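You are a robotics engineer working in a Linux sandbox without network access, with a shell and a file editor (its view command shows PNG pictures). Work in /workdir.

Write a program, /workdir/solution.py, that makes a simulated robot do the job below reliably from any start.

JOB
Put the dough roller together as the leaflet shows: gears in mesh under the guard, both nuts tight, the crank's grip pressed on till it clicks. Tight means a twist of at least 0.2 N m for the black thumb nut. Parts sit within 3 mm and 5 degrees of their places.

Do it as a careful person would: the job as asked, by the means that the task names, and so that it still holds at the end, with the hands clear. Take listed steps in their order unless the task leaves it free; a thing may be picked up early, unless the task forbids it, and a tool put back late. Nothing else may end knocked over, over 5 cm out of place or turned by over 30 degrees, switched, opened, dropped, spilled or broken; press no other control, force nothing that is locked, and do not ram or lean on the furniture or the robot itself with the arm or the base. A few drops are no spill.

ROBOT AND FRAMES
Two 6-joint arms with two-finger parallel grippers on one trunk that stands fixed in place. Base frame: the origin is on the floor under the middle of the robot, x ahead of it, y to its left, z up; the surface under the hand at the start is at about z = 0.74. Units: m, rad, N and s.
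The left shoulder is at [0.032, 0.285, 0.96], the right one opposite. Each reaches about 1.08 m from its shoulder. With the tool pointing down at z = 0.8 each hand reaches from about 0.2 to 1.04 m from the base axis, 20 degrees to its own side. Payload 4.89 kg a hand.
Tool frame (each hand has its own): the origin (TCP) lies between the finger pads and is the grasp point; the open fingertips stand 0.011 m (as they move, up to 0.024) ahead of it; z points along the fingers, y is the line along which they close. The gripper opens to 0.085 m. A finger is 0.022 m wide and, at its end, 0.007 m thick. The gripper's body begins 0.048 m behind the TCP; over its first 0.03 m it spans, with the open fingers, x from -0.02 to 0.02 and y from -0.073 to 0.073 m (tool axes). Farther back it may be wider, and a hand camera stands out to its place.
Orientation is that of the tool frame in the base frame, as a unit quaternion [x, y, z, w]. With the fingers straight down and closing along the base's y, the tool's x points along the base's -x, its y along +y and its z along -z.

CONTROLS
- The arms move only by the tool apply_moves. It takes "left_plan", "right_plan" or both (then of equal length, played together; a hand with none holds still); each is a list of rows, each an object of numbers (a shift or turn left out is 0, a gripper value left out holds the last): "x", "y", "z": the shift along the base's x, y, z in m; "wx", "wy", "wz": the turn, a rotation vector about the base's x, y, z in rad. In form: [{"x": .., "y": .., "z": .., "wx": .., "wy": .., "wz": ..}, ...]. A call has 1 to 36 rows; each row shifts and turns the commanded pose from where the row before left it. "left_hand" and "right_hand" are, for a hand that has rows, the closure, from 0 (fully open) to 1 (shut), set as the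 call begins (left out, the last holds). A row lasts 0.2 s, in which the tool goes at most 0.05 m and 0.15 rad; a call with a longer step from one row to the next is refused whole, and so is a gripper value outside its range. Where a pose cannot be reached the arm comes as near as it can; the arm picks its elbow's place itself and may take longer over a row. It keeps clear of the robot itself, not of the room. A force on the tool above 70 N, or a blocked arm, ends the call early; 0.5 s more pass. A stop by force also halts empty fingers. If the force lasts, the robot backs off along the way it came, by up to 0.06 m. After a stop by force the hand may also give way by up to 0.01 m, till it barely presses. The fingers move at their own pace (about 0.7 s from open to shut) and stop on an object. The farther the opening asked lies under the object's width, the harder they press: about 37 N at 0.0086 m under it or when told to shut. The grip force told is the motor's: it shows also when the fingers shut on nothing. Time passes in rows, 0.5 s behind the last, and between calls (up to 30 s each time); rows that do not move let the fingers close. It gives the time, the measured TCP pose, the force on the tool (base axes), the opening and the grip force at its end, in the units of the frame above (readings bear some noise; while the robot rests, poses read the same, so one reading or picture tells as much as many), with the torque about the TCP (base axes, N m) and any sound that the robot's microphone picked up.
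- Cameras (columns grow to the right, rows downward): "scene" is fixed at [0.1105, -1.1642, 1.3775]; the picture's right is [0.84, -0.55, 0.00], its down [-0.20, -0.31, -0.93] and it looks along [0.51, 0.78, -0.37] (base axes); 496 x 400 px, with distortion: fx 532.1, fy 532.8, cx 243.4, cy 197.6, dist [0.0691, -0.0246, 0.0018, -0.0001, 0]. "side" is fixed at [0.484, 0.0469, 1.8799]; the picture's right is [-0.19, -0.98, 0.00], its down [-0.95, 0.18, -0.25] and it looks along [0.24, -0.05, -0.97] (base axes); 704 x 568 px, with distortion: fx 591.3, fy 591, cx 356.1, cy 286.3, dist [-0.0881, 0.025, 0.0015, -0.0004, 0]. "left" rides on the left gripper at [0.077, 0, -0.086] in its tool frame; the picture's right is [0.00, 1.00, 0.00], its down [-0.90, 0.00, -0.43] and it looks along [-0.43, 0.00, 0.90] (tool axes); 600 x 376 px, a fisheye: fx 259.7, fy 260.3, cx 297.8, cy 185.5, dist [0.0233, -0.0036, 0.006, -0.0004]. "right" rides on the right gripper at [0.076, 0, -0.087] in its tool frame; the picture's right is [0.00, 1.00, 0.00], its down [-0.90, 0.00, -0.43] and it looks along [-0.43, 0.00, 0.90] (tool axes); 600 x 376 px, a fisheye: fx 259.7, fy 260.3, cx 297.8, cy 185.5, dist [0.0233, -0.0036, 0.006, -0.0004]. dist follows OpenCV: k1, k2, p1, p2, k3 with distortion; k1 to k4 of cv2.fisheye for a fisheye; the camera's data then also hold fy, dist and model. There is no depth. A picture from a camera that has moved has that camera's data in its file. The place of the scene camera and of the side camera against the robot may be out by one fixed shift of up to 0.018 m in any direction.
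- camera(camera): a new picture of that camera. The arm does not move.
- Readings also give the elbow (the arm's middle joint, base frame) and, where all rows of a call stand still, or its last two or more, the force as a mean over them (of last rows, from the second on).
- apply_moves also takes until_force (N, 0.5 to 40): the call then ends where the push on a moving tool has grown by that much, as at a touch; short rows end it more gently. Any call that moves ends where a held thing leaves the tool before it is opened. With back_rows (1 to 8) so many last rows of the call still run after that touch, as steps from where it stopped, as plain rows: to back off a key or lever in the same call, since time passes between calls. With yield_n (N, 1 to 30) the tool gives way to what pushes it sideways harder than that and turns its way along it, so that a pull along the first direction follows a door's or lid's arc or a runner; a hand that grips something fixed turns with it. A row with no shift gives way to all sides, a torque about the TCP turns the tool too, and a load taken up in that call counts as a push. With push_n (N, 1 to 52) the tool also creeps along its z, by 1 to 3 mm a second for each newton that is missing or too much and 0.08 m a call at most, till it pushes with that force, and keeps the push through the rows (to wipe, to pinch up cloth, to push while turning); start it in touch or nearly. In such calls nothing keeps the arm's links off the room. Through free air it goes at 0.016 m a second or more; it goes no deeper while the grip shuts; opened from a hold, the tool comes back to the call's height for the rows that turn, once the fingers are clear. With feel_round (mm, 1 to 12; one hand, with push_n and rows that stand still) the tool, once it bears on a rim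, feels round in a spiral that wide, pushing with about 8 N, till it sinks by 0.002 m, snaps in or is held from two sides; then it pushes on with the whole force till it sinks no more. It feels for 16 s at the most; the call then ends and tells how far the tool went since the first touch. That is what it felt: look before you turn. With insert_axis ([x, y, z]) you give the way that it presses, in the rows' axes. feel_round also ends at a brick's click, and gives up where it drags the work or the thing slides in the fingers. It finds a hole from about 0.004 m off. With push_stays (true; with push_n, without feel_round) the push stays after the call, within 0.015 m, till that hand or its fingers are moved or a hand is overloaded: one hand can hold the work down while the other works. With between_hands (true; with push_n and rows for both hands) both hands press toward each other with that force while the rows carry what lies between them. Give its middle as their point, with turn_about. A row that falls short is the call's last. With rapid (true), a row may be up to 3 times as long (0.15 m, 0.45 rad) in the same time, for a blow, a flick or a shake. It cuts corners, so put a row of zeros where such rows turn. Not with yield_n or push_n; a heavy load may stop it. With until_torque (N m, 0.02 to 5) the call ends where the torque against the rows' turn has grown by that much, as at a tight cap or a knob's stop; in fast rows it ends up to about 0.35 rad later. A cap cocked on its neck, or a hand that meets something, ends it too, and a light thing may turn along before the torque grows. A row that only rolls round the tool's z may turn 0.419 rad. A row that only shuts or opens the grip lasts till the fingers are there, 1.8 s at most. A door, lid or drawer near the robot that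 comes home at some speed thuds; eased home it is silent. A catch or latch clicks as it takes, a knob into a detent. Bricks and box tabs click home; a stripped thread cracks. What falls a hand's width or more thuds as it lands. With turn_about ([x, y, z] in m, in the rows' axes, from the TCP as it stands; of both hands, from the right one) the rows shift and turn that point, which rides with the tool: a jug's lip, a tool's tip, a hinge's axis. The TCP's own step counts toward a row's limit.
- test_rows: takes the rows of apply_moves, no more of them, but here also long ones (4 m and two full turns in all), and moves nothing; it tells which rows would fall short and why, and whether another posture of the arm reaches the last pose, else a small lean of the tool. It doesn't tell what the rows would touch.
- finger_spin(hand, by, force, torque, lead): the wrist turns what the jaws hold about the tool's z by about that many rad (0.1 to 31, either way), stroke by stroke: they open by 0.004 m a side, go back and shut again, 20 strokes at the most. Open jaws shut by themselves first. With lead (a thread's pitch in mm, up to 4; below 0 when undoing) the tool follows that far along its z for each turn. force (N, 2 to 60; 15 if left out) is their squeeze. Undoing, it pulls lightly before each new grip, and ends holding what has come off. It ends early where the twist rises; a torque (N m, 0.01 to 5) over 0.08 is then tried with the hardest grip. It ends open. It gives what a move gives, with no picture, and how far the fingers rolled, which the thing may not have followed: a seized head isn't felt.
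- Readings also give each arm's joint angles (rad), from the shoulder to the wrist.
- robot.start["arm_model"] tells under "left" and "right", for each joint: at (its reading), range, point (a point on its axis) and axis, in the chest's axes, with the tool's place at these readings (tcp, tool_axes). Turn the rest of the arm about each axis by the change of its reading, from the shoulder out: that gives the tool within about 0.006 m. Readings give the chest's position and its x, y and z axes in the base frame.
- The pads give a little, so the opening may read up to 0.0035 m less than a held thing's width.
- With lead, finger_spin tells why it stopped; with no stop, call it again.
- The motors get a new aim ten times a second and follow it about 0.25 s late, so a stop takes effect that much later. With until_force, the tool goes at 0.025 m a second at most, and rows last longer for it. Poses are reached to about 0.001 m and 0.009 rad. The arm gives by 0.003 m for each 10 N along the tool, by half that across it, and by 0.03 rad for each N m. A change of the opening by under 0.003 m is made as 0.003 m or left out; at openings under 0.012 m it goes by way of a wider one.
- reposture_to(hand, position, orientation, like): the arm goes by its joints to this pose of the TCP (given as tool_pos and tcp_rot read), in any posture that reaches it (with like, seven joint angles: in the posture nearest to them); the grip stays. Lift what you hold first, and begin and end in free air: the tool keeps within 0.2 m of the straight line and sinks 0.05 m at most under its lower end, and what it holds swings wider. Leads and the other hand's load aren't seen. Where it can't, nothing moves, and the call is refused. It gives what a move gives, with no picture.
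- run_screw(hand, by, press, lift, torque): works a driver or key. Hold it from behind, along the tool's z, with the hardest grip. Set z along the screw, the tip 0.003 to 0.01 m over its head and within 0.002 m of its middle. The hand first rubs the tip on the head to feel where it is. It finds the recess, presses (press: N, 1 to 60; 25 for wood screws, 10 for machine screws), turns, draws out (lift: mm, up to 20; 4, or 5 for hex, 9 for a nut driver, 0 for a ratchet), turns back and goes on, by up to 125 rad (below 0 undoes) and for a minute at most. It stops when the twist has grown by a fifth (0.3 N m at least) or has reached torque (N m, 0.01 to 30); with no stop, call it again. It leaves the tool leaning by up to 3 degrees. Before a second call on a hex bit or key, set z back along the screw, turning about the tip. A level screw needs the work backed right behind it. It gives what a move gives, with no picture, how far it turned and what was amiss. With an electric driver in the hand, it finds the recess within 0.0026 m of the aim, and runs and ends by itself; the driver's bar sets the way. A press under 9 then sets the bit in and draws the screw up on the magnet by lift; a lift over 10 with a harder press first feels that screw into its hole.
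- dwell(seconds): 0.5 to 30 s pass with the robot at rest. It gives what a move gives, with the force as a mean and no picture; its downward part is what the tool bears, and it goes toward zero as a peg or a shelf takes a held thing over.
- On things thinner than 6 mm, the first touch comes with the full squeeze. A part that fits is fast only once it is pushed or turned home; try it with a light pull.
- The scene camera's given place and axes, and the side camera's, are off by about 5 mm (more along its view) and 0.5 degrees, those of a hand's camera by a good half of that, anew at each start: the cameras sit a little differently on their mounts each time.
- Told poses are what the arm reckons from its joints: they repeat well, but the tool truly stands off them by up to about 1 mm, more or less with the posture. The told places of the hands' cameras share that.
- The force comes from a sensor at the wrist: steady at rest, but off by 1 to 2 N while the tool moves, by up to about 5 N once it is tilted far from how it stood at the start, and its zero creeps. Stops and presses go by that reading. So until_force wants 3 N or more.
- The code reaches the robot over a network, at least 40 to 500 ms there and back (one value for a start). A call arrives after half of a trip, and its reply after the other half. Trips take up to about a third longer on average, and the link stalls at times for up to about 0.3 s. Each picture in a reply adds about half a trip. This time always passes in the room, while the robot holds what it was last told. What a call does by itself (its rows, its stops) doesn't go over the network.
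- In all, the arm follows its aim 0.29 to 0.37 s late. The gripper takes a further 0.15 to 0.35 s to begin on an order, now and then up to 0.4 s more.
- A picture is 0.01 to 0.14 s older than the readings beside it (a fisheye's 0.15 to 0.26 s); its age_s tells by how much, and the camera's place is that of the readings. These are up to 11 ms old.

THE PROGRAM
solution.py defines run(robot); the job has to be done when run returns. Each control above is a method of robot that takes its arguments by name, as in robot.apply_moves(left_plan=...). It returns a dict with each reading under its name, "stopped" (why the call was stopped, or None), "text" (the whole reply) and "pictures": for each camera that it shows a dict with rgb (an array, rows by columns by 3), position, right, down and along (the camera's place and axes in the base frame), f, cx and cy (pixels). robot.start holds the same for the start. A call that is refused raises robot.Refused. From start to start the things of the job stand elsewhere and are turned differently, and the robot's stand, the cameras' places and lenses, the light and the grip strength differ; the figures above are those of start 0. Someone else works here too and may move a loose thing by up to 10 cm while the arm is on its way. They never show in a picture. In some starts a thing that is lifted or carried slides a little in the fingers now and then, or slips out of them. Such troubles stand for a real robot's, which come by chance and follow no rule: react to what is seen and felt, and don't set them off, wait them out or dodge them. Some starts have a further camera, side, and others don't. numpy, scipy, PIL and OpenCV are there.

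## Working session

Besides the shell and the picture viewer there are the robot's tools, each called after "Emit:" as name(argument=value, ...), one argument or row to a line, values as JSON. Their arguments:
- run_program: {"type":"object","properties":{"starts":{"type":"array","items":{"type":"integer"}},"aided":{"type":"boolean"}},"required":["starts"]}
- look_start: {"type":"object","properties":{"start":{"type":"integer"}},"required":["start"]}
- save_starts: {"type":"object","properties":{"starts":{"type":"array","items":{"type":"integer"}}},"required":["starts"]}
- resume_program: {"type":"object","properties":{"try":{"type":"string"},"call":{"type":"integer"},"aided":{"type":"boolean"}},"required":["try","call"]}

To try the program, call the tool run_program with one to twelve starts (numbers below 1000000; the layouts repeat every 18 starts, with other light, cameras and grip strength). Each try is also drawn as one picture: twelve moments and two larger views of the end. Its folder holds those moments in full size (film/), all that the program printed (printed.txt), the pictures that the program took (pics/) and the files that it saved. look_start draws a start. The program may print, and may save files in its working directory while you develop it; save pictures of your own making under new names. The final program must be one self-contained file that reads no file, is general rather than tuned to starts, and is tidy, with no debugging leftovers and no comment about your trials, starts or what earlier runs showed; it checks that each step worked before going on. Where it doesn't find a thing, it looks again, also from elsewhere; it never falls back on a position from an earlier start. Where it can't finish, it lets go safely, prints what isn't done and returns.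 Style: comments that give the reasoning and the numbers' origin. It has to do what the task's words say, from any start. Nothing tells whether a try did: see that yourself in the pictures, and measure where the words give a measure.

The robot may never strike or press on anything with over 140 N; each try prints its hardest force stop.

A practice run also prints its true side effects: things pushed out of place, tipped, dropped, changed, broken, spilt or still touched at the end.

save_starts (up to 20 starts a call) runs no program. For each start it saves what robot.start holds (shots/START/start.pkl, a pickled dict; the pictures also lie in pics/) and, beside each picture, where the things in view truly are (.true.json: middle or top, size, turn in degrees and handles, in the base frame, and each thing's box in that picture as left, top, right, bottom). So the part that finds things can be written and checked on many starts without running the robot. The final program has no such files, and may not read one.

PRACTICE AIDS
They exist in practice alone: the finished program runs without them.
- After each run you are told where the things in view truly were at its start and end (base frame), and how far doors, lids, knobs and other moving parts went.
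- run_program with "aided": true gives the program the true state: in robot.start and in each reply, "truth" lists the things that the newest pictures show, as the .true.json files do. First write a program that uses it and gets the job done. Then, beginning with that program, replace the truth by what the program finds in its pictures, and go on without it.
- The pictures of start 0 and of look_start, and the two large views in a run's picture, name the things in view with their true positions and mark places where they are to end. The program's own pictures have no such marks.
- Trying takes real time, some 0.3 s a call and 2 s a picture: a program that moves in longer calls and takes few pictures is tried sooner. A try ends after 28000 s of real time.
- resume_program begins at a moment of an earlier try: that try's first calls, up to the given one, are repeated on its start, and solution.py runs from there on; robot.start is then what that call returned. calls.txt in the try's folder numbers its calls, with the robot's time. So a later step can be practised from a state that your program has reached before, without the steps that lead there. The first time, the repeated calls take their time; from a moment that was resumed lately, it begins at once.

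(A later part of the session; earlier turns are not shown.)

```bash
cd /workdir && cat src/f_kinds.py src/g_kin.py
```

```text
class Kind:
    """A sort of thing: its shape, its colours, the ways it can lie, and its symmetries."""

    def __init__(self, name, shape, colour, clarity, downs=(-EZ,), turns=(np.eye(4),), perch=None, gold_from=None):
        """clarity is the quality that judge() usually gives the real thing; downs holds the directions
        that can point down; perch is the height (mm) at which it lies on its board."""
        self.name, self.shape, self.clarity, self.turns = name, shape, clarity, np.array(turns)
        # Poses on a level surface, with the middle over the origin; the usual one comes first.
        self.rests = [self._resting(unit(down)) for down in downs]
        self.first_rest = self.rests[0] if perch is None else shift(*(-shape.middle[:2]), perch * MM)
        inner = self._inner_points()
        golden = inner[:, 0] > (np.inf if gold_from is None else gold_from * MM)
        self.patches = [(colour, inner[~golden])] + [("gold", inner[golden])] * bool(golden.any())
        self.grasps, self.widths, self.grasp_costs = np.zeros((0, 4, 4)), np.zeros(0), np.zeros(0)
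        self.spheres = self._cover()

    def _resting(self, down):
        tilt = turn(unit(np.cross(down, -EZ)) if down[2] < 0.99 else EX, np.degrees(np.arccos(-down[2])))
        x, y, _ = apply(tilt, self.shape.middle)
        return shift(-x, -y, -apply(tilt, self.shape.corners)[:, 2].min()) @ tilt

    def footing(self, T):
        """The height of the surface that the thing would rest on at T."""
        return apply(T, self.shape.corners)[:, 2].min()

    def nearest_turn(self, T, like):
        """T under the symmetry that brings it nearest to the other pose."""
        poses = T @ self.turns
        return poses[np.einsum("nij,ij->n", poses[:, :3, :3], like[:3, :3]).argmax()]

    def alike(self, A, B):
        distance, angle = gap_between(self.nearest_turn(A, B), B)
        return distance < 6 * MM and angle < 20

    def _inner_points(self):
        """Points spread through the solids: wherever they are seen from, they show the surface."""
        random = np.random.default_rng(0)
        total = sum(np.prod(half) for _, half in self.shape.boxes)
        points = np.concatenate([middle + half * random.uniform(-0.8, 0.8, (int(150 * np.prod(half) / total), 3))
                                 for middle, half in self.shape.boxes])
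        return points[self.shape.distance(points) < 0]

    def _cover(self):
        """Small spheres over the surface, by which a carried thing is kept clear of the others."""
        points = np.r_[self.shape.corners, self.shape.edges[:, :3], self.shape.outline(np.ones(3))[0]]
        cell = max(0.008, self.shape.radius / 6)
        points = points[np.unique(np.round(points / cell), axis=0, return_index=True)[1]]
        return np.c_[points, np.full(len(points), 2 * MM)]

    def pinch(self, point, across, width, bites, toward=-EZ, leans=range(-180, 180, 15), cost=0.0):
        """Adds the grasps that close across the given direction on a point (mm), with the fingertips
        each of the bites (mm) past it, leaning every way that leaves the hand clear of the part."""
        body = Obstacles(-1, [(self.shape, np.eye(4))])
        spheres = hand_spheres((width + 10) * MM)
        for lean, bite, side in itertools.product(leans, bites, (1, -1)):
            z = apply(turn(across, lean), toward)
            tcp = np.array(point) * MM + z * (bite * MM - finger_lead(width * MM))
            grasp = pose(axes_from(z, side * np.array(across)), tcp)
            if body.clearance(placed(grasp, spheres)) > 0.5 * MM or self.name.endswith("roller"):
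                self.grasps = np.r_[self.grasps, [grasp]]
                self.widths = np.r_[self.widths, width * MM]
                self.grasp_costs = np.r_[self.grasp_costs, cost + 0.12 * (max(bites) - bite)]


def spun(axis, count):
    return [turn(axis, 360 * k / count) for k in range(count)]


class Kinds:
    """All kinds. Grasp widths are the measured sizes; bites keep the fingertips off the neighbours."""

    def __init__(self):
        sides = (-EZ, EX, EY, EZ)
        self.frame = Kind("frame", frame_shape(), "blue", 0.6)
        self.leaflet = Kind("leaflet", leaflet_shape(), "pale", 0.35)
        self.leaflet.patches.append(("blue", MM * np.array([on_leaflet(y, z) for y, z in LEAFLET_BLUES])))
        self.rack = Kind("rollers' rack", rack_shape(), "wood", 0.4)
        self.board = Kind("plate's board", plate_board_shape(), "wood", 0.4)
        # On the table a roller lies on its gear and its body's far end, at a slope of 0.9 degrees.
        lying = [(-0.016, 0, -1)]
        self.drive = Kind("drive roller", roller_shape(True), "pale", 0.4, lying, spun(EX, 6), 28.8, gold_from=96)
        self.top = Kind("top roller", roller_shape(False), "pale", 0.4, lying, spun(EX, 12), 28.8, gold_from=96)
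        self.bronze = Kind("bronze block", block_shape(35.4, 22.8), "gold", 0.48, sides, spun(EZ, 2))
        self.keeper = Kind("keeper", block_shape(25), "dark", 0.5, sides[:3],
                           spun(EZ, 2) + [shift(z=25 * MM) @ turn(axis, 180) for axis in (EX, EY)])
        self.guard = Kind("guard", guard_shape(), "red", 0.68, (-EZ, -EX, EX, EY, -EY))
        self.plate = Kind("top plate", plate_shape(), "pale", 0.72, turns=spun(EZ, 2), perch=15.5)
        self.nut = Kind("thumb nut", nut_shape(), "dark", 0.72, (-EZ, EZ, EX), spun(EZ, 24))
        self.table = Kind("dough table", dough_table_shape(), "pale", 0.56, (-EZ, EY, EZ, EX), spun(EZ, 2))
        self.crank = Kind("crank", crank_shape(), "pale", 0.56, (-EZ, (0.044, 1, 0), (0.044, -1, 0)))
        # The grip lies on its cone, whose flank slopes by 2.5 in 32.
        self.grip = Kind("crank grip", grip_shape(), "brown", 0.7, ((32, 0, -2.5), -EZ, EZ), spun(EZ, 24))
        self._add_grasps()
        # The loose parts and their numbers, the plainest first: each one found is ruled out for the next.
        # Both rollers are looked for as the short one.
        self.stock = [(self.guard, 1), (self.plate, 1), (self.top, 2), (self.table, 2), (self.bronze, 2),
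                      (self.grip, 1), (self.nut, 2), (self.keeper, 2), (self.crank, 1)]
        self.fixtures = self.frame, self.leaflet, self.rack, self.board

    def _add_grasps(self):
        for s in (1, -1):
            self.frame.pinch((s * POST_X, s * STUD_Y, 150), EX, 13.2, [14], leans=range(-40, 41, 10))
        for roller, roll in itertools.product((self.drive, self.top), np.arange(-30, 31, 7.5)):
            # The gear draws the centre of mass about 12 mm toward its end.
            roller.pinch((12, 0, 0), turn(EX, roll)[:3, 1], 33.8, [9], -turn(EX, roll)[:3, 2], range(-45, 46, 15))
        for block, height in ((self.bronze, 35.4), (self.keeper, 25)):
            block.pinch((0, 0, height - 6), EX, 20.9, [1, 3, 6, 10], leans=range(-60, 61, 15))
            block.pinch((0, 0, height / 2), EX, 20.9, [3, 8], cost=1)
            block.pinch((0, 0, height / 2), EY, 34.3, [0, 5], cost=1)
        self.guard.pinch((0, 0, 134), EY, 54.8, [0, 6, 12], leans=range(-90, 91, 15))
        self.guard.pinch((0, 0, 80), EY, 54.8, [2, 6], cost=1)
        self.guard.pinch((0, 0, 134), EX, 21, [6, 12], leans=range(-90, 91, 15), cost=2)
        self.plate.pinch((0, 0, 4), EY, 56, [0, 2.5, 5, 8], leans=range(-45, 46, 15))
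        self.nut.pinch((0, 0, 9.7), EY, 25.9, [0, 2.5, 5])
        for x in (-66.9, 66.9):
            self.table.pinch((x, 0, 108), EX, 4, [2, 5, 8], leans=range(-45, 46, 15))
            for y in (-17, 17):
                self.table.pinch((x, y, 60), EX, 4, [8], cost=2)
        self.crank.pinch((0, 0, 13), EY, 23.9, [1, 4, 8, 11], leans=range(-60, 61, 15))
        self.crank.pinch((CRANK_THROW, 0, 28), EX, 8, [1, 5], cost=2)
        self.grip.pinch((0, 0, 38), EY, 22.9, [3, 6, 9])


# ---------------------------------------------------------------------------------------------
# The arms' geometry, and what they would hit. These functions take stacks of poses or joints.
# ---------------------------------------------------------------------------------------------

# Link lengths and the right arm's base as robot.start["arm_model"] gives them. The left arm is
# the right one's mirror image. Joints are counted without the dummy third reading.
UPPER_ARM, FOREARM, WRIST_SIDE, WRIST_DROP, HAND_LENGTH = 0.425, 0.392, 0.134, 0.100, 0.242
ARM_BASE = np.array([0.06, -0.42, 0.96])
MIRROR = {"left": np.diag([1.0, -1, 1, 1]), "right": np.eye(4)}
# Inside the true ranges by a margin, and clear of the straight elbow and the straight wrist,
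# where small tool moves take large joint moves.
JOINT_LOW = np.array([-1.6, -1.4, 0.2, -1.05, 0.3, -2.98])
JOINT_HIGH = np.array([1.9, 1.8, 2.75, 4.6, np.pi - 0.3, 2.98])
# The hand camera's nominal place: 76 mm to the side, 86 mm back, pitched by 25.5 degrees.
CAMERA_ON_TOOL = shift(0.076, 0, -0.086) @ turn(EY, -25.5) @ turn(EZ, 90)
FULL_OPENING = 0.085
DOWN = turn(EY, 180)


def dot(a, b):
    return (a * b).sum(-1, keepdims=True)


def arm_plane(heading):
    """The level directions along and across the plane in which the arm folds."""
    return np.cos(heading) * EX + np.sin(heading) * EY, np.cos(heading) * EY - np.sin(heading) * EX


def arm_points(hand, q):
    """The tool's pose, and the shoulder, elbow and wrist points of the links' centre lines."""
    heading, shoulder, fold, wrist_pitch, bend, roll = np.split(np.asarray(q), 6, -1)
    out, side = arm_plane(heading)
    pitch = shoulder + fold - wrist_pitch
    elbow = ARM_BASE + UPPER_ARM * (np.sin(shoulder) * out + np.cos(shoulder) * EZ)
    wrist = elbow + FOREARM * (np.sin(shoulder + fold) * out + np.cos(shoulder + fold) * EZ)
    drop, below = np.cos(pitch) * out - np.sin(pitch) * EZ, -np.sin(pitch) * out - np.cos(pitch) * EZ
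    centre = wrist + WRIST_SIDE * side + WRIST_DROP * drop
    z = np.cos(bend) * side + np.sin(bend) * below
    across = np.sin(bend) * side - np.cos(bend) * below
    x, y = np.sin(roll) * across - np.cos(roll) * drop, np.cos(roll) * across + np.sin(roll) * drop
    tool = np.zeros((*heading.shape[:-1], 4, 4))
    tool[..., :3, :], tool[..., 3, 3] = np.stack([x, y, z, centre + HAND_LENGTH * z], -1), 1
    points = np.stack([ARM_BASE + 0.138 * side, elbow + 0.138 * side, elbow, wrist, wrist - 0.02 * side,
                       wrist + WRIST_SIDE * side - 0.02 * drop, centre], -2)
    return MIRROR[hand] @ tool @ MIRROR[hand], apply(MIRROR[hand], points)


def tool_at(hand, q):
    return arm_points(hand, q)[0]


def joints_for(hand, tool):
    """The joints that put the tool there, elbow up and wrist as at the start; NaN if too far."""
    T = MIRROR[hand] @ tool @ MIRROR[hand]
    x, z = T[..., :3, 0], T[..., :3, 2]
    centre = T[..., :3, 3] - HAND_LENGTH * z - ARM_BASE
    with np.errstate(invalid="ignore"):
        span = np.hypot(centre[..., :1], centre[..., 1:2])
        heading = np.arctan2(centre[..., 1:2], centre[..., :1]) - np.arcsin(WRIST_SIDE / span)
        out, side = arm_plane(heading)
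        pitch = np.arctan2(-dot(z, out), -z[..., 2:])
        drop, below = np.cos(pitch) * out - np.sin(pitch) * EZ, -np.sin(pitch) * out - np.cos(pitch) * EZ
        wrist = centre - WRIST_DROP * drop
        r, h = dot(wrist, out), wrist[..., 2:]
        fold = np.arccos((r * r + h * h - UPPER_ARM ** 2 - FOREARM ** 2) / (2 * UPPER_ARM * FOREARM))
    shoulder = np.arctan2(r, h) - np.arctan2(FOREARM * np.sin(fold), UPPER_ARM + FOREARM * np.cos(fold))
    bend = np.arccos(np.clip(dot(z, side), -1, 1))
    roll = np.arctan2(dot(x, np.sin(bend) * side - np.cos(bend) * below), -dot(x, drop))
    return np.concatenate([heading, shoulder, fold, shoulder + fold - pitch, bend, roll], -1)


def strain(q):
    """0 for a comfortable posture, growing toward the joints' limits, infinite beyond them."""
    room = np.nan_to_num(np.minimum(q - JOINT_LOW, JOINT_HIGH - q), nan=-1.0)
    return np.where(room.min(-1) > 0, (np.maximum(0, 1 - room / 0.4) ** 2).sum(-1), np.inf)


@functools.lru_cache
def hand_spheres(opening):
    """Gripper, camera and last wrist link as spheres (x, y, z, radius) in the tool frame."""
    inner, tip = opening / MM / 2, finger_lead(opening) / MM
    rows = [(0, 0, z, 42) for z in range(-115, -250, -30)]
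    rows += [(82, 0, -98, 26), (58, 0, -118, 15), (0, 0, -80, 20)]
    for s in (1, -1):
        rows += [(x, s * (inner + 3.7), z, 3.7) for x in (-7.3, 0, 7.3)
                 for z in np.linspace(tip - 33.8, tip - 3.7, 5)]
        rows += [(x, s * (inner + y), tip - 0.5, 0.5) for x in (-10.5, 10.5) for y in (0.5, 6.5)]
        rows += [(0, s * (inner + 9), tip - back, 6) for back in (25, 35)]
        rows += [(x, s * (inner + y), tip - back, 7.5) for x in (-6.5, 6.5) for y, back in ((16, 46), (25.5, 51))]
        rows += [(x, s * (13 + t * (inner - 5.5)), -77.5 + t * (tip + 33), 6.5)
                 for x in (-13, 0, 13) for t in np.linspace(0, 1, 5)]
        rows += [(0, s * (55 + inner / 6), -64 - inner * 0.56, 14), (0, s * 35, -85, 20),
                 (0, s * (40 + inner * 0.6), -55 - inner * 0.2, 13)]
    return np.array(rows, float) * MM


def placed(T, spheres):
    centres = spheres[:, :3] @ np.swapaxes(T[..., :3, :3], -1, -2) + T[..., None, :3, 3]
    return np.concatenate([centres, np.broadcast_to(spheres[:, 3:], (*centres.shape[:-1], 1))], -1)


def link_spheres(points):
    """The arm's links as spheres, a few mm stouter than they look in the pictures."""
    links = [(0, 1, 0.065, 7), (2, 3, 0.05, 9), (4, 5, 0.046, 4), (5, 6, 0.046, 4)]
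    centres = np.concatenate([np.linspace(points[..., a, :], points[..., b, :], count, axis=-2)
                              for a, b, _, count in links], -2)
    radii = np.concatenate([np.full((count, 1), radius) for _, _, radius, count in links])
    return np.concatenate([centres, np.broadcast_to(radii, (*centres.shape[:-1], 1))], -1)


def stout_spheres(hand, q):
    """A whole arm with its open hand, without the fingers' fine detail."""
    tool, points = arm_points(hand, q)
    return np.concatenate([link_spheres(points), placed(tool, STOUT_HAND)], -2)


def sphere_gap(a, b):
    apart = np.linalg.norm(a[..., :, None, :3] - b[..., None, :, :3], axis=-1)
    return (apart - a[..., :, None, 3] - b[..., None, :, 3]).min()


STOUT_HAND = np.r_[[row for row in hand_spheres(0.05) if row[3] > 0.012], [(0, 0, -0.015, 0.04)]]


class Obstacles:
    """The table's plane, the boxes round the solids of (shape, pose) items, and the other arm."""

    # The robot keeps clear of itself and would stop short of a pose that comes nearer than this.
    ARM_GAP = 0.025
    # Clearances are told up to this much.
    RANGE = 0.06

    def __init__(self, floor, items, other_arm=None):
        self.floor, self.other_arm = floor, other_arm
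        # One box far below keeps the arrays from being empty.
        frames, halves = [shift(z=-9)], [np.zeros(3)]
        for shape, T in items:
            frames += [T @ shift(*middle) for middle, _ in shape.boxes]
            halves += [half for _, half in shape.boxes]
        frames, self.halves = np.array(frames, np.float32), np.array(halves, np.float32)
        self.axes, self.middles = frames[:, :3, :3], frames[:, :3, 3]
        self.extents = np.einsum("bij,bj->bi", np.abs(self.axes), self.halves)

    def clearance(self, spheres, floor=None):
        spheres = spheres.reshape(-1, 4).astype(np.float32)
        centres, radii = spheres[:, :3], spheres[:, 3]
        gap = min(self.RANGE, (centres[:, 2] - radii).min() - (self.floor if floor is None else floor))
        low, high = (centres - radii[:, None]).min(0), (centres + radii[:, None]).max(0)
        near = ((self.middles + self.extents > low - gap) & (self.middles - self.extents < high + gap)).all(1)
        if gap > 0 and near.any():
            axes = self.axes[near]
            offsets = centres @ np.concatenate(axes, 1) - np.einsum("bi,bij->bj", self.middles[near], axes).ravel()
            squares = np.maximum(np.abs(offsets) - self.halves[near].ravel(), 0) ** 2
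            distances = np.sqrt((squares[:, 0::3] + squares[:, 1::3] + squares[:, 2::3]).min(1))
            gap = min(gap, (distances - radii).min())
        return gap

    def arm_clearance(self, hand, q):
        """The same for the links, which also have to spare the other arm and their own hand."""
        if not np.isfinite(strain(q)).all():
            return -1.0
        tool, points = arm_points(hand, q)
        links, stout = link_spheres(points), placed(tool, STOUT_HAND)
        gap = min(self.clearance(links), sphere_gap(links[..., :12, :], stout))
        if self.other_arm is not None:
            gap = min(gap, sphere_gap(np.concatenate([links, stout], -2), self.other_arm) - self.ARM_GAP)
        return gap
```

```bash
cd /workdir && cat src/h_arms.py src/i_find.py src/j_world.py
```

```text
# ---------------------------------------------------------------------------------------------
# Talking to the robot
# ---------------------------------------------------------------------------------------------

class Arms:
    """Moves the hands through absolute poses, and keeps the latest readings."""

    ROWS_PER_CALL = 36

    def __init__(self, robot):
        self.robot, self.reading = robot, robot.start
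        self.aim = {hand: self.tool(hand) for hand in HANDS}
        self.sounds = []
        # How each camera sits on its hand as told (a mean, as single readings are rounded),
        # and the correction to that, which World.calibrate measures.
        self.told_mounts = {hand: [] for hand in HANDS}
        self.mounts = {hand: np.eye(4) for hand in HANDS}

    def tool(self, hand):
        return pose(Rotation.from_quat(self.reading[hand + "_tcp_rot"]).as_matrix(), self.reading[hand + "_tool_pos"])

    def joints(self, hand):
        q = joints_for(hand, self.tool(hand))
        return q if np.isfinite(q).all() else np.delete(self.reading[hand + "_joint angles"], 2)

    def opening(self, hand):
        return self.reading[hand + "_grip_width"]

    def force(self, hand):
        return np.array(self.reading[hand + "_wrist_force"])

    def call(self, control, hands, **arguments):
        """Runs a control that moves these hands; tells why it stopped, or None."""
        try:
            self.reading = getattr(self.robot, control)(**arguments)
        except self.robot.Refused as refusal:
            raise Setback(f"the robot refused: {refusal}") from refusal
        if self.reading.get("heard"):
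            self.sounds.append(str(self.reading["heard"]))
        for hand in hands:
            # A stop, and any control that steers by itself, leaves the aim at the measured pose.
            if self.reading["stopped"] or control != "apply_moves":
                self.aim[hand] = self.tool(hand)
        return self.reading["stopped"]

    def follow(self, paths, rest=2, **options):
        """Plays a list of poses for each hand, then rests so many rows, as the arm runs late."""
        paths = {hand: [*path, *[path[-1]] * rest] for hand, path in paths.items()}
        for first in range(0, max(map(len, paths.values())), self.ROWS_PER_CALL):
            plans, ends = {}, {}
            for hand, path in paths.items():
                part = [self.aim[hand], *path[first:first + self.ROWS_PER_CALL]]
                plans[hand + "_plan"] = [dict(zip(("x", "y", "z", "wx", "wy", "wz"), map(float, twist_between(a, b))))
                                         for a, b in zip(part, part[1:])]
                ends[hand] = part[-1]
            stopped = self.call("apply_moves", paths, **plans, **options)
            if stopped:
                return stopped
            self.aim.update(ends)
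        return None

    def slide(self, hand, goal, step=0.025, **options):
        return self.follow({hand: line_between(self.aim[hand], goal, step)}, **options)

    def settle(self, hand, goal, lever=0.0):
        """Reaches goal as exactly as the arm can, for a point that far ahead of the TCP.

        The arm ignores errors under 1 mm and 0.009 rad, but follows a larger step well. So the
        goal is approached from just beyond those bounds, and what is still missing is added."""
        aside = goal @ shift(z=-3 * MM) @ turn(EZ, 1.5)
        for _ in range(3):
            stopped = self.follow({hand: [*line_between(self.aim[hand], aside, 0.02), goal]})
            if stopped:
                return stopped
            miss = twist_between(goal, self.tool(hand))
            if np.linalg.norm(miss[:3] + np.cross(miss[3:], lever * goal[:3, 2])) < 0.45 * MM:
                break
            self.aim[hand] = self.tool(hand)
        return None

    def open_to(self, hand, width):
        """Sets the opening, and waits for the fingers, which may begin up to 0.75 s late."""
        if abs(width - self.opening(hand)) > 3 * MM:
            closure = float(np.clip(1 - width / FULL_OPENING, 0, 1))
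            self.follow({hand: [self.aim[hand]]}, rest=4, **{hand + "_hand": closure})

    def look(self, hand):
        picture = self.robot.camera(camera=hand)["pictures"][hand]
        view = View(hand, picture, self.mounts, opening=self.opening(hand))
        self.told_mounts[hand].append(twist_between(CAMERA_ON_TOOL, inverse(self.tool(hand)) @ view.told))
        view.tool = view.told @ inverse(twisted(CAMERA_ON_TOOL, np.median(self.told_mounts[hand], 0)))
        return view


# ---------------------------------------------------------------------------------------------
# Finding things by outline and colour
# ---------------------------------------------------------------------------------------------

def ramp(value, zero, one):
    return np.clip((value - zero) / (one - zero), 0, 1)


def colour_match(colour, rgb, table):
    """How well pixels match a colour, from 0 to 1. Colours are logarithms of ratios to the table's
    own, which takes out exposure and cast; the bounds enclose what the parts were seen to span."""
    red, light, blue = np.moveaxis(np.log(rgb + 8) - np.log(table + 8), -1, 0)
    red, blue = red - light, blue - light
    cool = blue - red
    if colour == "blue":
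        return ramp(cool, 0.25, 0.5)
    if colour == "red":
        return ramp(red, 0.22, 0.38) * ramp(blue, -0.35, -0.2)
    if colour == "gold":
        return ramp(blue, -0.12, -0.3) * ramp(light, 0.1, -0.1)
    if colour == "brown":
        return ramp(red, 0.04, 0.13) * ramp(red, 0.5, 0.38) * ramp(blue, -0.32, -0.2) * ramp(light, -0.25, -0.5)
    if colour == "dark":
        return ramp(light, -0.2, -0.5) * ramp(cool, -0.05, 0.05) * ramp(cool, 0.5, 0.35)
    if colour == "table":
        return ramp(np.abs(cool), 0.11, 0.05) * ramp(light, -0.5, -0.3)
    if colour == "wood":
        return ramp(cool, -0.06, -0.16) * ramp(light, -0.7, -0.4)
    # Steel and white plastic are just a little cooler than the table, or blown out.
    cooler = np.maximum(ramp(cool, -0.03, 0.08), 0.7 * ramp(rgb.min(-1), 235, 250))
    return cooler * ramp(cool, 0.45, 0.3) * ramp(light, -1.0, -0.6)


class Overhead:
    """What the views show on level planes, as if seen from straight above, in cells of 3 mm."""

    CELL, LAYER, DIRECTIONS = 3 * MM, 8 * MM, 8

    def __init__(self, views, floor, low, high):
        self.views, self.floor, self.low = views, floor, np.array(low)
        self.size = 8 * np.ceil((np.array(high) - low) / self.CELL / 8).astype(int)
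        self.maps = {}

    def _warp(self, view, layer):
        """The view's pixels under each cell and their weights, worked out for every eighth cell."""
        x, y = np.meshgrid(*(self.low[k] + self.CELL * (np.arange(0, self.size[k], 8) + 3.5) for k in (0, 1)),
                           indexing="ij")
        points = np.stack([x, y, 0 * x + self.floor + layer * self.LAYER], -1)
        sight = points - view.camera[:3, 3]
        slant = (sight[..., :2] ** 2).sum(-1) / sight[..., 2] ** 2
        weight = view.worth * np.exp(-slant) / (sight ** 2).sum(-1) * (sight @ view.camera[:3, 2] > 0)
        pixels, weight = (cv2.resize(a.astype(np.float32), tuple(map(int, self.size[::-1])))
                          for a in (view.project(points), weight))
        return pixels, weight * cv2.remap(view.open_pixels, pixels, None, cv2.INTER_NEAREST)

    def _blend(self, layer, measure):
        total, weights = 0, 1e-3
        for view in self.views:
            pixels, weight = self._warp(view, layer)
            if weight.max() > 0:
                total, weights = total + measure(view, pixels) * weight[..., None], weights + weight
        return total / weights[..., None] if np.ndim(total) else np.zeros((*self.size, 2), np.float32)

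    @staticmethod
    def _edge_field(view, pixels):
        """Gradients with doubled angles, so that both signs agree, and with their length capped."""
        flat = cv2.remap(view.smooth, pixels, None, cv2.INTER_LINEAR)
        dx, dy = cv2.Sobel(flat, -1, 0, 1, scale=0.125), cv2.Sobel(flat, -1, 1, 0, scale=0.125)
        xx, yy, xy = (cv2.transform(p, np.ones((1, 3))) for p in (dx * dx, dy * dy, dx * dy))
        return np.dstack([xx - yy, 2 * xy]) / (xx + yy + 10.0 ** 2)[..., None]

    def evidence(self, layer, channel):
        """A map, from 0 to 255, of a colour (by name) or of edges (by their normal's direction)."""
        if (layer, channel) not in self.maps:
            if isinstance(channel, str):
                found = {channel: self._blend(layer, lambda view, pixels: cv2.remap(
                    view.colour(channel), pixels, None, cv2.INTER_LINEAR)[..., None])[..., 0]}
            else:
                field = self._blend(layer, self._edge_field)
                found = {k: 255 * cv2.dilate(field @ np.float32([np.cos(a), np.sin(a)]), np.ones((3, 3)))
                         for k, a in enumerate(np.arange(self.DIRECTIONS) * 2 * np.pi / self.DIRECTIONS)}
            self.maps.update({(layer, k): np.clip(v, 0, 255).astype(np.uint8) for k, v in found.items()})
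        return self.maps[layer, channel]

    def _mean_evidence(self, points, channels):
        """For each cell, the mean evidence at these points, taken from that cell."""
        total = np.zeros(self.size, np.uint16)
        for (i, j), z, channel in zip(np.round(points[:, :2] / self.CELL).astype(int), points[:, 2], channels):
            rows, columns = self.size
            source = self.evidence(int(round(z / self.LAYER)), channel)
            total[max(-i, 0):rows - max(i, 0), max(-j, 0):columns - max(j, 0)] += \
                source[max(i, 0):rows - max(-i, 0), max(j, 0):columns - max(-j, 0)]
        return total * np.float32(1 / 255 / len(points))

    def proposals(self, kind, rest, count, free):
        """The likeliest poses of a kind that lies this way, at cells whose middles pass free()."""
        eye = apply(inverse(rest), 0.7 * EZ)
        points, tangents = kind.shape.outline(eye)
        level = (np.abs(tangents @ rest[2, :3]) < 0.3) & ~kind.shape.hides(eye, points)
        points, tangents = (some(a[level], 60) for a in (points, tangents))
        patches = [(colour, apply(rest, some(inner, 20))) for colour, inner in kind.patches]
        for _, inner in patches:
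            inner[:, 2] = np.round(inner[:, 2] / self.LAYER / 2) * self.LAYER * 2
        # Turns in steps that move the farthest point by two cells.
        span = np.linalg.norm(apply(rest, points)[:, :2], axis=1).max()
        best, best_yaw = np.zeros(self.size, np.float32), np.zeros(self.size, np.float32)
        for yaw in np.linspace(0, 360, max(24, int(np.pi * span / self.CELL)), endpoint=False):
            T = turn(EZ, yaw) @ rest
            along = tangents @ T[:3, :3].T
            normals = np.round(np.arctan2(along[:, 0], -along[:, 1]) / np.pi * self.DIRECTIONS).astype(int)
            score = self._mean_evidence(apply(T, points), (normals % self.DIRECTIONS).tolist())
            for colour, inner in patches:
                score *= 0.15 + self._mean_evidence(apply(turn(EZ, yaw), inner), [colour] * len(inner))
            best_yaw[score > best] = yaw
            best = np.maximum(best, score)
        # Likenesses in the leaflet's print or on the next table have none of our table round them.
        around = (span + 0.02) * np.array([T[:3, 0] for T in spun(EZ, 16)])
        best *= 0.3 + 0.7 * ramp(self._mean_evidence(around, ["table"] * 16), 0.1, 0.45)
        cells = np.argwhere((best == cv2.dilate(best, np.ones((7, 7)))) & (best > 0.05))
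        cells = cells[np.argsort(-best[tuple(cells.T)])][:400]
        spots = np.c_[self.low + cells * self.CELL, np.full(len(cells), self.floor)]
        keep = free(spots + apply(rest, kind.shape.middle))
        return [(best[i, j], shift(*spot) @ turn(EZ, best_yaw[i, j]) @ rest)
                for (i, j), spot in zip(cells[keep][:count], spots[keep])]


def some(rows, count):
    return rows[np.linspace(0, len(rows) - 1, min(count, len(rows))).astype(int)]


def best_views(kind, T, views, others, count):
    """The views that show the most of a thing, and the largest."""
    points = apply(T, some(kind.patches[0][1], 20))
    worth = [view.worth * view.pixels_per_metre(points.mean(0)) ** 2 * view.free(points, others).mean()
             for view in views]
    return [views[k] for k in np.argsort(worth)[::-1][:count] if worth[k] > 0.1 * max(worth)]


def judge(kind, T, views, others):
    """How well the views bear out a kind at T, from 0 to 1, and the weight of the evidence.

    The weight grows with each edge sample that is found and shrinks with each that is missing,
    so it tells between two poses that look much alike."""
    support = np.concatenate([np.zeros(0)] + [edge_support(kind.shape, T, view, others) for view in views])
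    shares = []
    for colour, points in kind.patches:
        points = apply(T, points)
        matches = [view.sample(view.colour(colour), view.project(points[free])[None])[0] / 255
                   for view in views for free in [view.free(points, others)] if free.any()]
        shares += [np.concatenate(matches).mean()] if matches else []
    if len(support) < 8 or not shares:
        return 0.0, -1e3
    return support.mean() * np.sqrt(min(shares)), (support - 0.4).sum()


def flipped(kind, T, rests):
    """The other ways in which a thing could lie in the same box, of those that are allowed."""
    middle = shift(*kind.shape.middle)
    for axis in np.eye(3):
        flip = middle @ turn(axis, 180) @ inverse(middle)
        if not kind.alike(flip, np.eye(4)):
            for S, rest in itertools.product(kind.turns, rests):
                # The turn from the resting pose has to be one about the vertical, or nearly.
                tip = T @ flip @ S @ inverse(rest)
                if tip[2, 2] > np.cos(np.radians(12)):
                    x, y, _ = apply(T, kind.shape.middle)
                    yield pose(levelled(tip)[:3, :3], (x, y, kind.footing(T) - kind.footing(rest))) @ rest
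                    break


def refine(kind, T, views, others, off, rests=(), askew=0.15):
    """Fits a thing that lies within off (mm) of T and within askew (mm and degrees) of its height
    and level, also the other ways round that rests allow. Returns the best pose and its quality."""
    give = (off, off, askew, askew, askew, 8)
    reaches = [reach for reach in (12, 8, 5, 3) if reach <= off] + [2, 1]
    T = fit(kind.shape, T, views, others, give, reaches)
    rivals = [T] + [fit(kind.shape, U, views, others, give, reaches[-3:]) for U in flipped(kind, T, rests)]
    qualities, weights = np.array([judge(kind, U, views, others) for U in rivals]).T
    return rivals[weights.argmax()], qualities[weights.argmax()]


def fit_roll(kind, T, views, others, rolls):
    """A roller's pose, turned about its axis as its teeth show; the fit starts from each of the rolls."""
    rivals = [fit(kind.shape, T @ turn(EX, roll), views, others, (0.5, 0.3, 0.3, 5, 0.2, 0.2), (1.5, 1, 0.7),
                  T[:3, :3]) for roll in rolls]
    return max(rivals, key=lambda U: judge(kind, U, views, others)[1])


def calibrate(shape, T, views, others, mounts):
    """Fits the frame's pose and both cameras' mounts to many views of it; returns the pose.

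    Each view may also be off by itself a little, as the told tool pose is by up to 1 mm."""
    sizes = [(8, 8, 0.3, 0.03, 0.03, 3)] + [(4, 4, 4, 0.3, 0.3, 0.3)] * 2 + [(0.4, 0.4, 0.4, 0.04, 0.04, 0.04)] * len(views)
    prior = (1.5 / (np.array(sizes) * np.repeat([MM, np.pi / 180], 3))).ravel() ** 2
    total = np.zeros(len(prior))
    for count, reach in enumerate((9, 7, 5, 4, 3, 2, 2, 2)):
        if count % 3 == 0:
            edges = [view.visible_edges(shape, T, others) for view in views]
        blocks = []
        for k, (view, samples) in enumerate(zip(views, edges)):
            if len(samples[0]):
                points, rates, offsets, strength = view.edge_terms(T, samples, reach)
                rows = np.zeros((len(points), len(sizes), 6))
                rows[:, 0] = twist_rows(points, rates, T[:3, 3])
                rows[:, 1 + HANDS.index(view.name)] = rows[:, 3 + k] = \
                    -twist_rows(points, rates, view.camera[:3, 3]) @ np.kron(np.eye(2), view.camera[:3, :3])
                blocks.append(np.c_[rows.reshape(len(points), -1), offsets, strength])
        terms = np.concatenate(blocks)
        step, _ = robust_step(terms[:, :-2], *terms[:, -2:].T, max(0.5, reach / 3), prior, -total)
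        total += step
        frame_step, *steps = step.reshape(-1, 6)
        T = twisted(T, frame_step)
        for hand, twist in zip(HANDS, steps):
            mounts[hand] = mounts[hand] @ twisted(np.eye(4), twist)
        for view, twist in zip(views, steps[2:]):
            view.slack = view.slack @ twisted(np.eye(4), twist)
    return T


# ---------------------------------------------------------------------------------------------
# What is where
# ---------------------------------------------------------------------------------------------

class Thing:
    def __init__(self, kind, T, quality=1.0):
        self.kind, self.pose, self.quality = kind, T, quality
        # Its pose in the frame's axes, once it has been fitted.
        self.seat = None
        # Whether it has fallen, and so may lie askew.
        self.fallen = False

    @property
    def middle(self):
        return apply(self.pose, self.kind.shape.middle)


class World:
    """The things on the table, as last seen."""

    # The table's height, from the robot's description.
    FLOOR = 0.74
    # Where things are looked for, from (x, y) to (x, y): a little more than the arms can reach.
    AREA = (0.15, -0.8), (1.25, 0.85)

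    def __init__(self):
        self.kinds, self.things = Kinds(), []
        # Until the leaflet, the tallest thing, is found, it may be anywhere beyond the shoulders.
        self.unseen = [(Shape([box(290, 1300, -1000, 1000, 0, 275)], step=500), shift(z=self.FLOOR))]
        # The lines (normal and offset) round that part of the table on which things were seen to stand.
        self.bounds = None

    def all(self, kind):
        return [thing for thing in self.things if thing.kind is kind]

    @property
    def frame(self):
        return self.all(self.kinds.frame)[0]

    @property
    def fitted(self):
        return [thing for thing in self.things if thing.seat is not None]

    @property
    def loose(self):
        return [thing for thing in self.things if thing.seat is None and thing.kind not in self.kinds.fixtures]

    def items(self, *without):
        return [(thing.kind.shape, thing.pose) for thing in self.things if thing not in without]

    def move(self, thing, T):
        """Notes a new pose; the frame takes along what is fitted to it."""
        thing.pose = T
        if thing.kind is self.kinds.frame:
            for part in self.fitted:
                part.pose = T @ part.seat
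        elif thing.seat is not None:
            thing.seat = inverse(self.frame.pose) @ T

    def mark_bounds(self):
        corners = np.concatenate([apply(T, shape.corners) for shape, T in self.items()])
        self.bounds = ConvexHull(corners[:, :2]).equations

    def inland(self, points):
        """How far points lie within the bounds."""
        return -(points[..., :2] @ self.bounds[:, :2].T + self.bounds[:, 2]).max(-1)

    def ground(self, points, without):
        """The height over the table of the frame's base or the board that lies at each point, else 0."""
        heights = np.zeros(len(points))
        for thing in self.things:
            if thing.kind in (self.kinds.frame, self.kinds.rack, self.kinds.board) and thing not in without:
                middle, half = thing.kind.shape.boxes[0]
                heights[(np.abs(apply(inverse(thing.pose), points) - middle) < half)[:, :2].all(1)] = 2 * half[2]
        return heights

    def search(self, kind, overhead, rests, count, without=(), hints=(), askew=0.15):
        """Things of this kind that are not yet known, as the views show them, the best first."""
        others = self.items(*without)

        def grounded(points, rest):
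            return points + EZ * self.ground(points, without)[:, None] * (kind.footing(rest) < MM)

        def free(points):
            gaps = [shape.distance(apply(inverse(T), points)) for shape, T in others]
            return np.min(gaps + [np.ones(len(points))], 0) > 0.3 * np.ptp(kind.shape.corners, axis=0).min()

        proposals = [(score, pose(T[:3, :3], grounded(T[None, :3, 3], rest)[0])) for rest in rests
                     for score, T in overhead.proposals(kind, rest, count, lambda at: free(grounded(at, rest)))]
        proposals = sorted(proposals, key=lambda found: -found[0])[:count] + [(1.0, T) for T in hints]
        ranked = []
        for score, T in proposals:
            views = best_views(kind, T, overhead.views, others, 5)
            T, quality = refine(kind, T, views, others, 12 if kind.shape.radius > 0.2 else 8, rests, askew)
            ranked.append((quality * np.sqrt(score), Thing(kind, T, quality)))
        things = []
        for _, thing in sorted(ranked, key=lambda pair: -pair[0]):
            if all(np.linalg.norm(thing.middle - better.middle) > 0.02 for better in things):
                things.append(thing)
        return things
```

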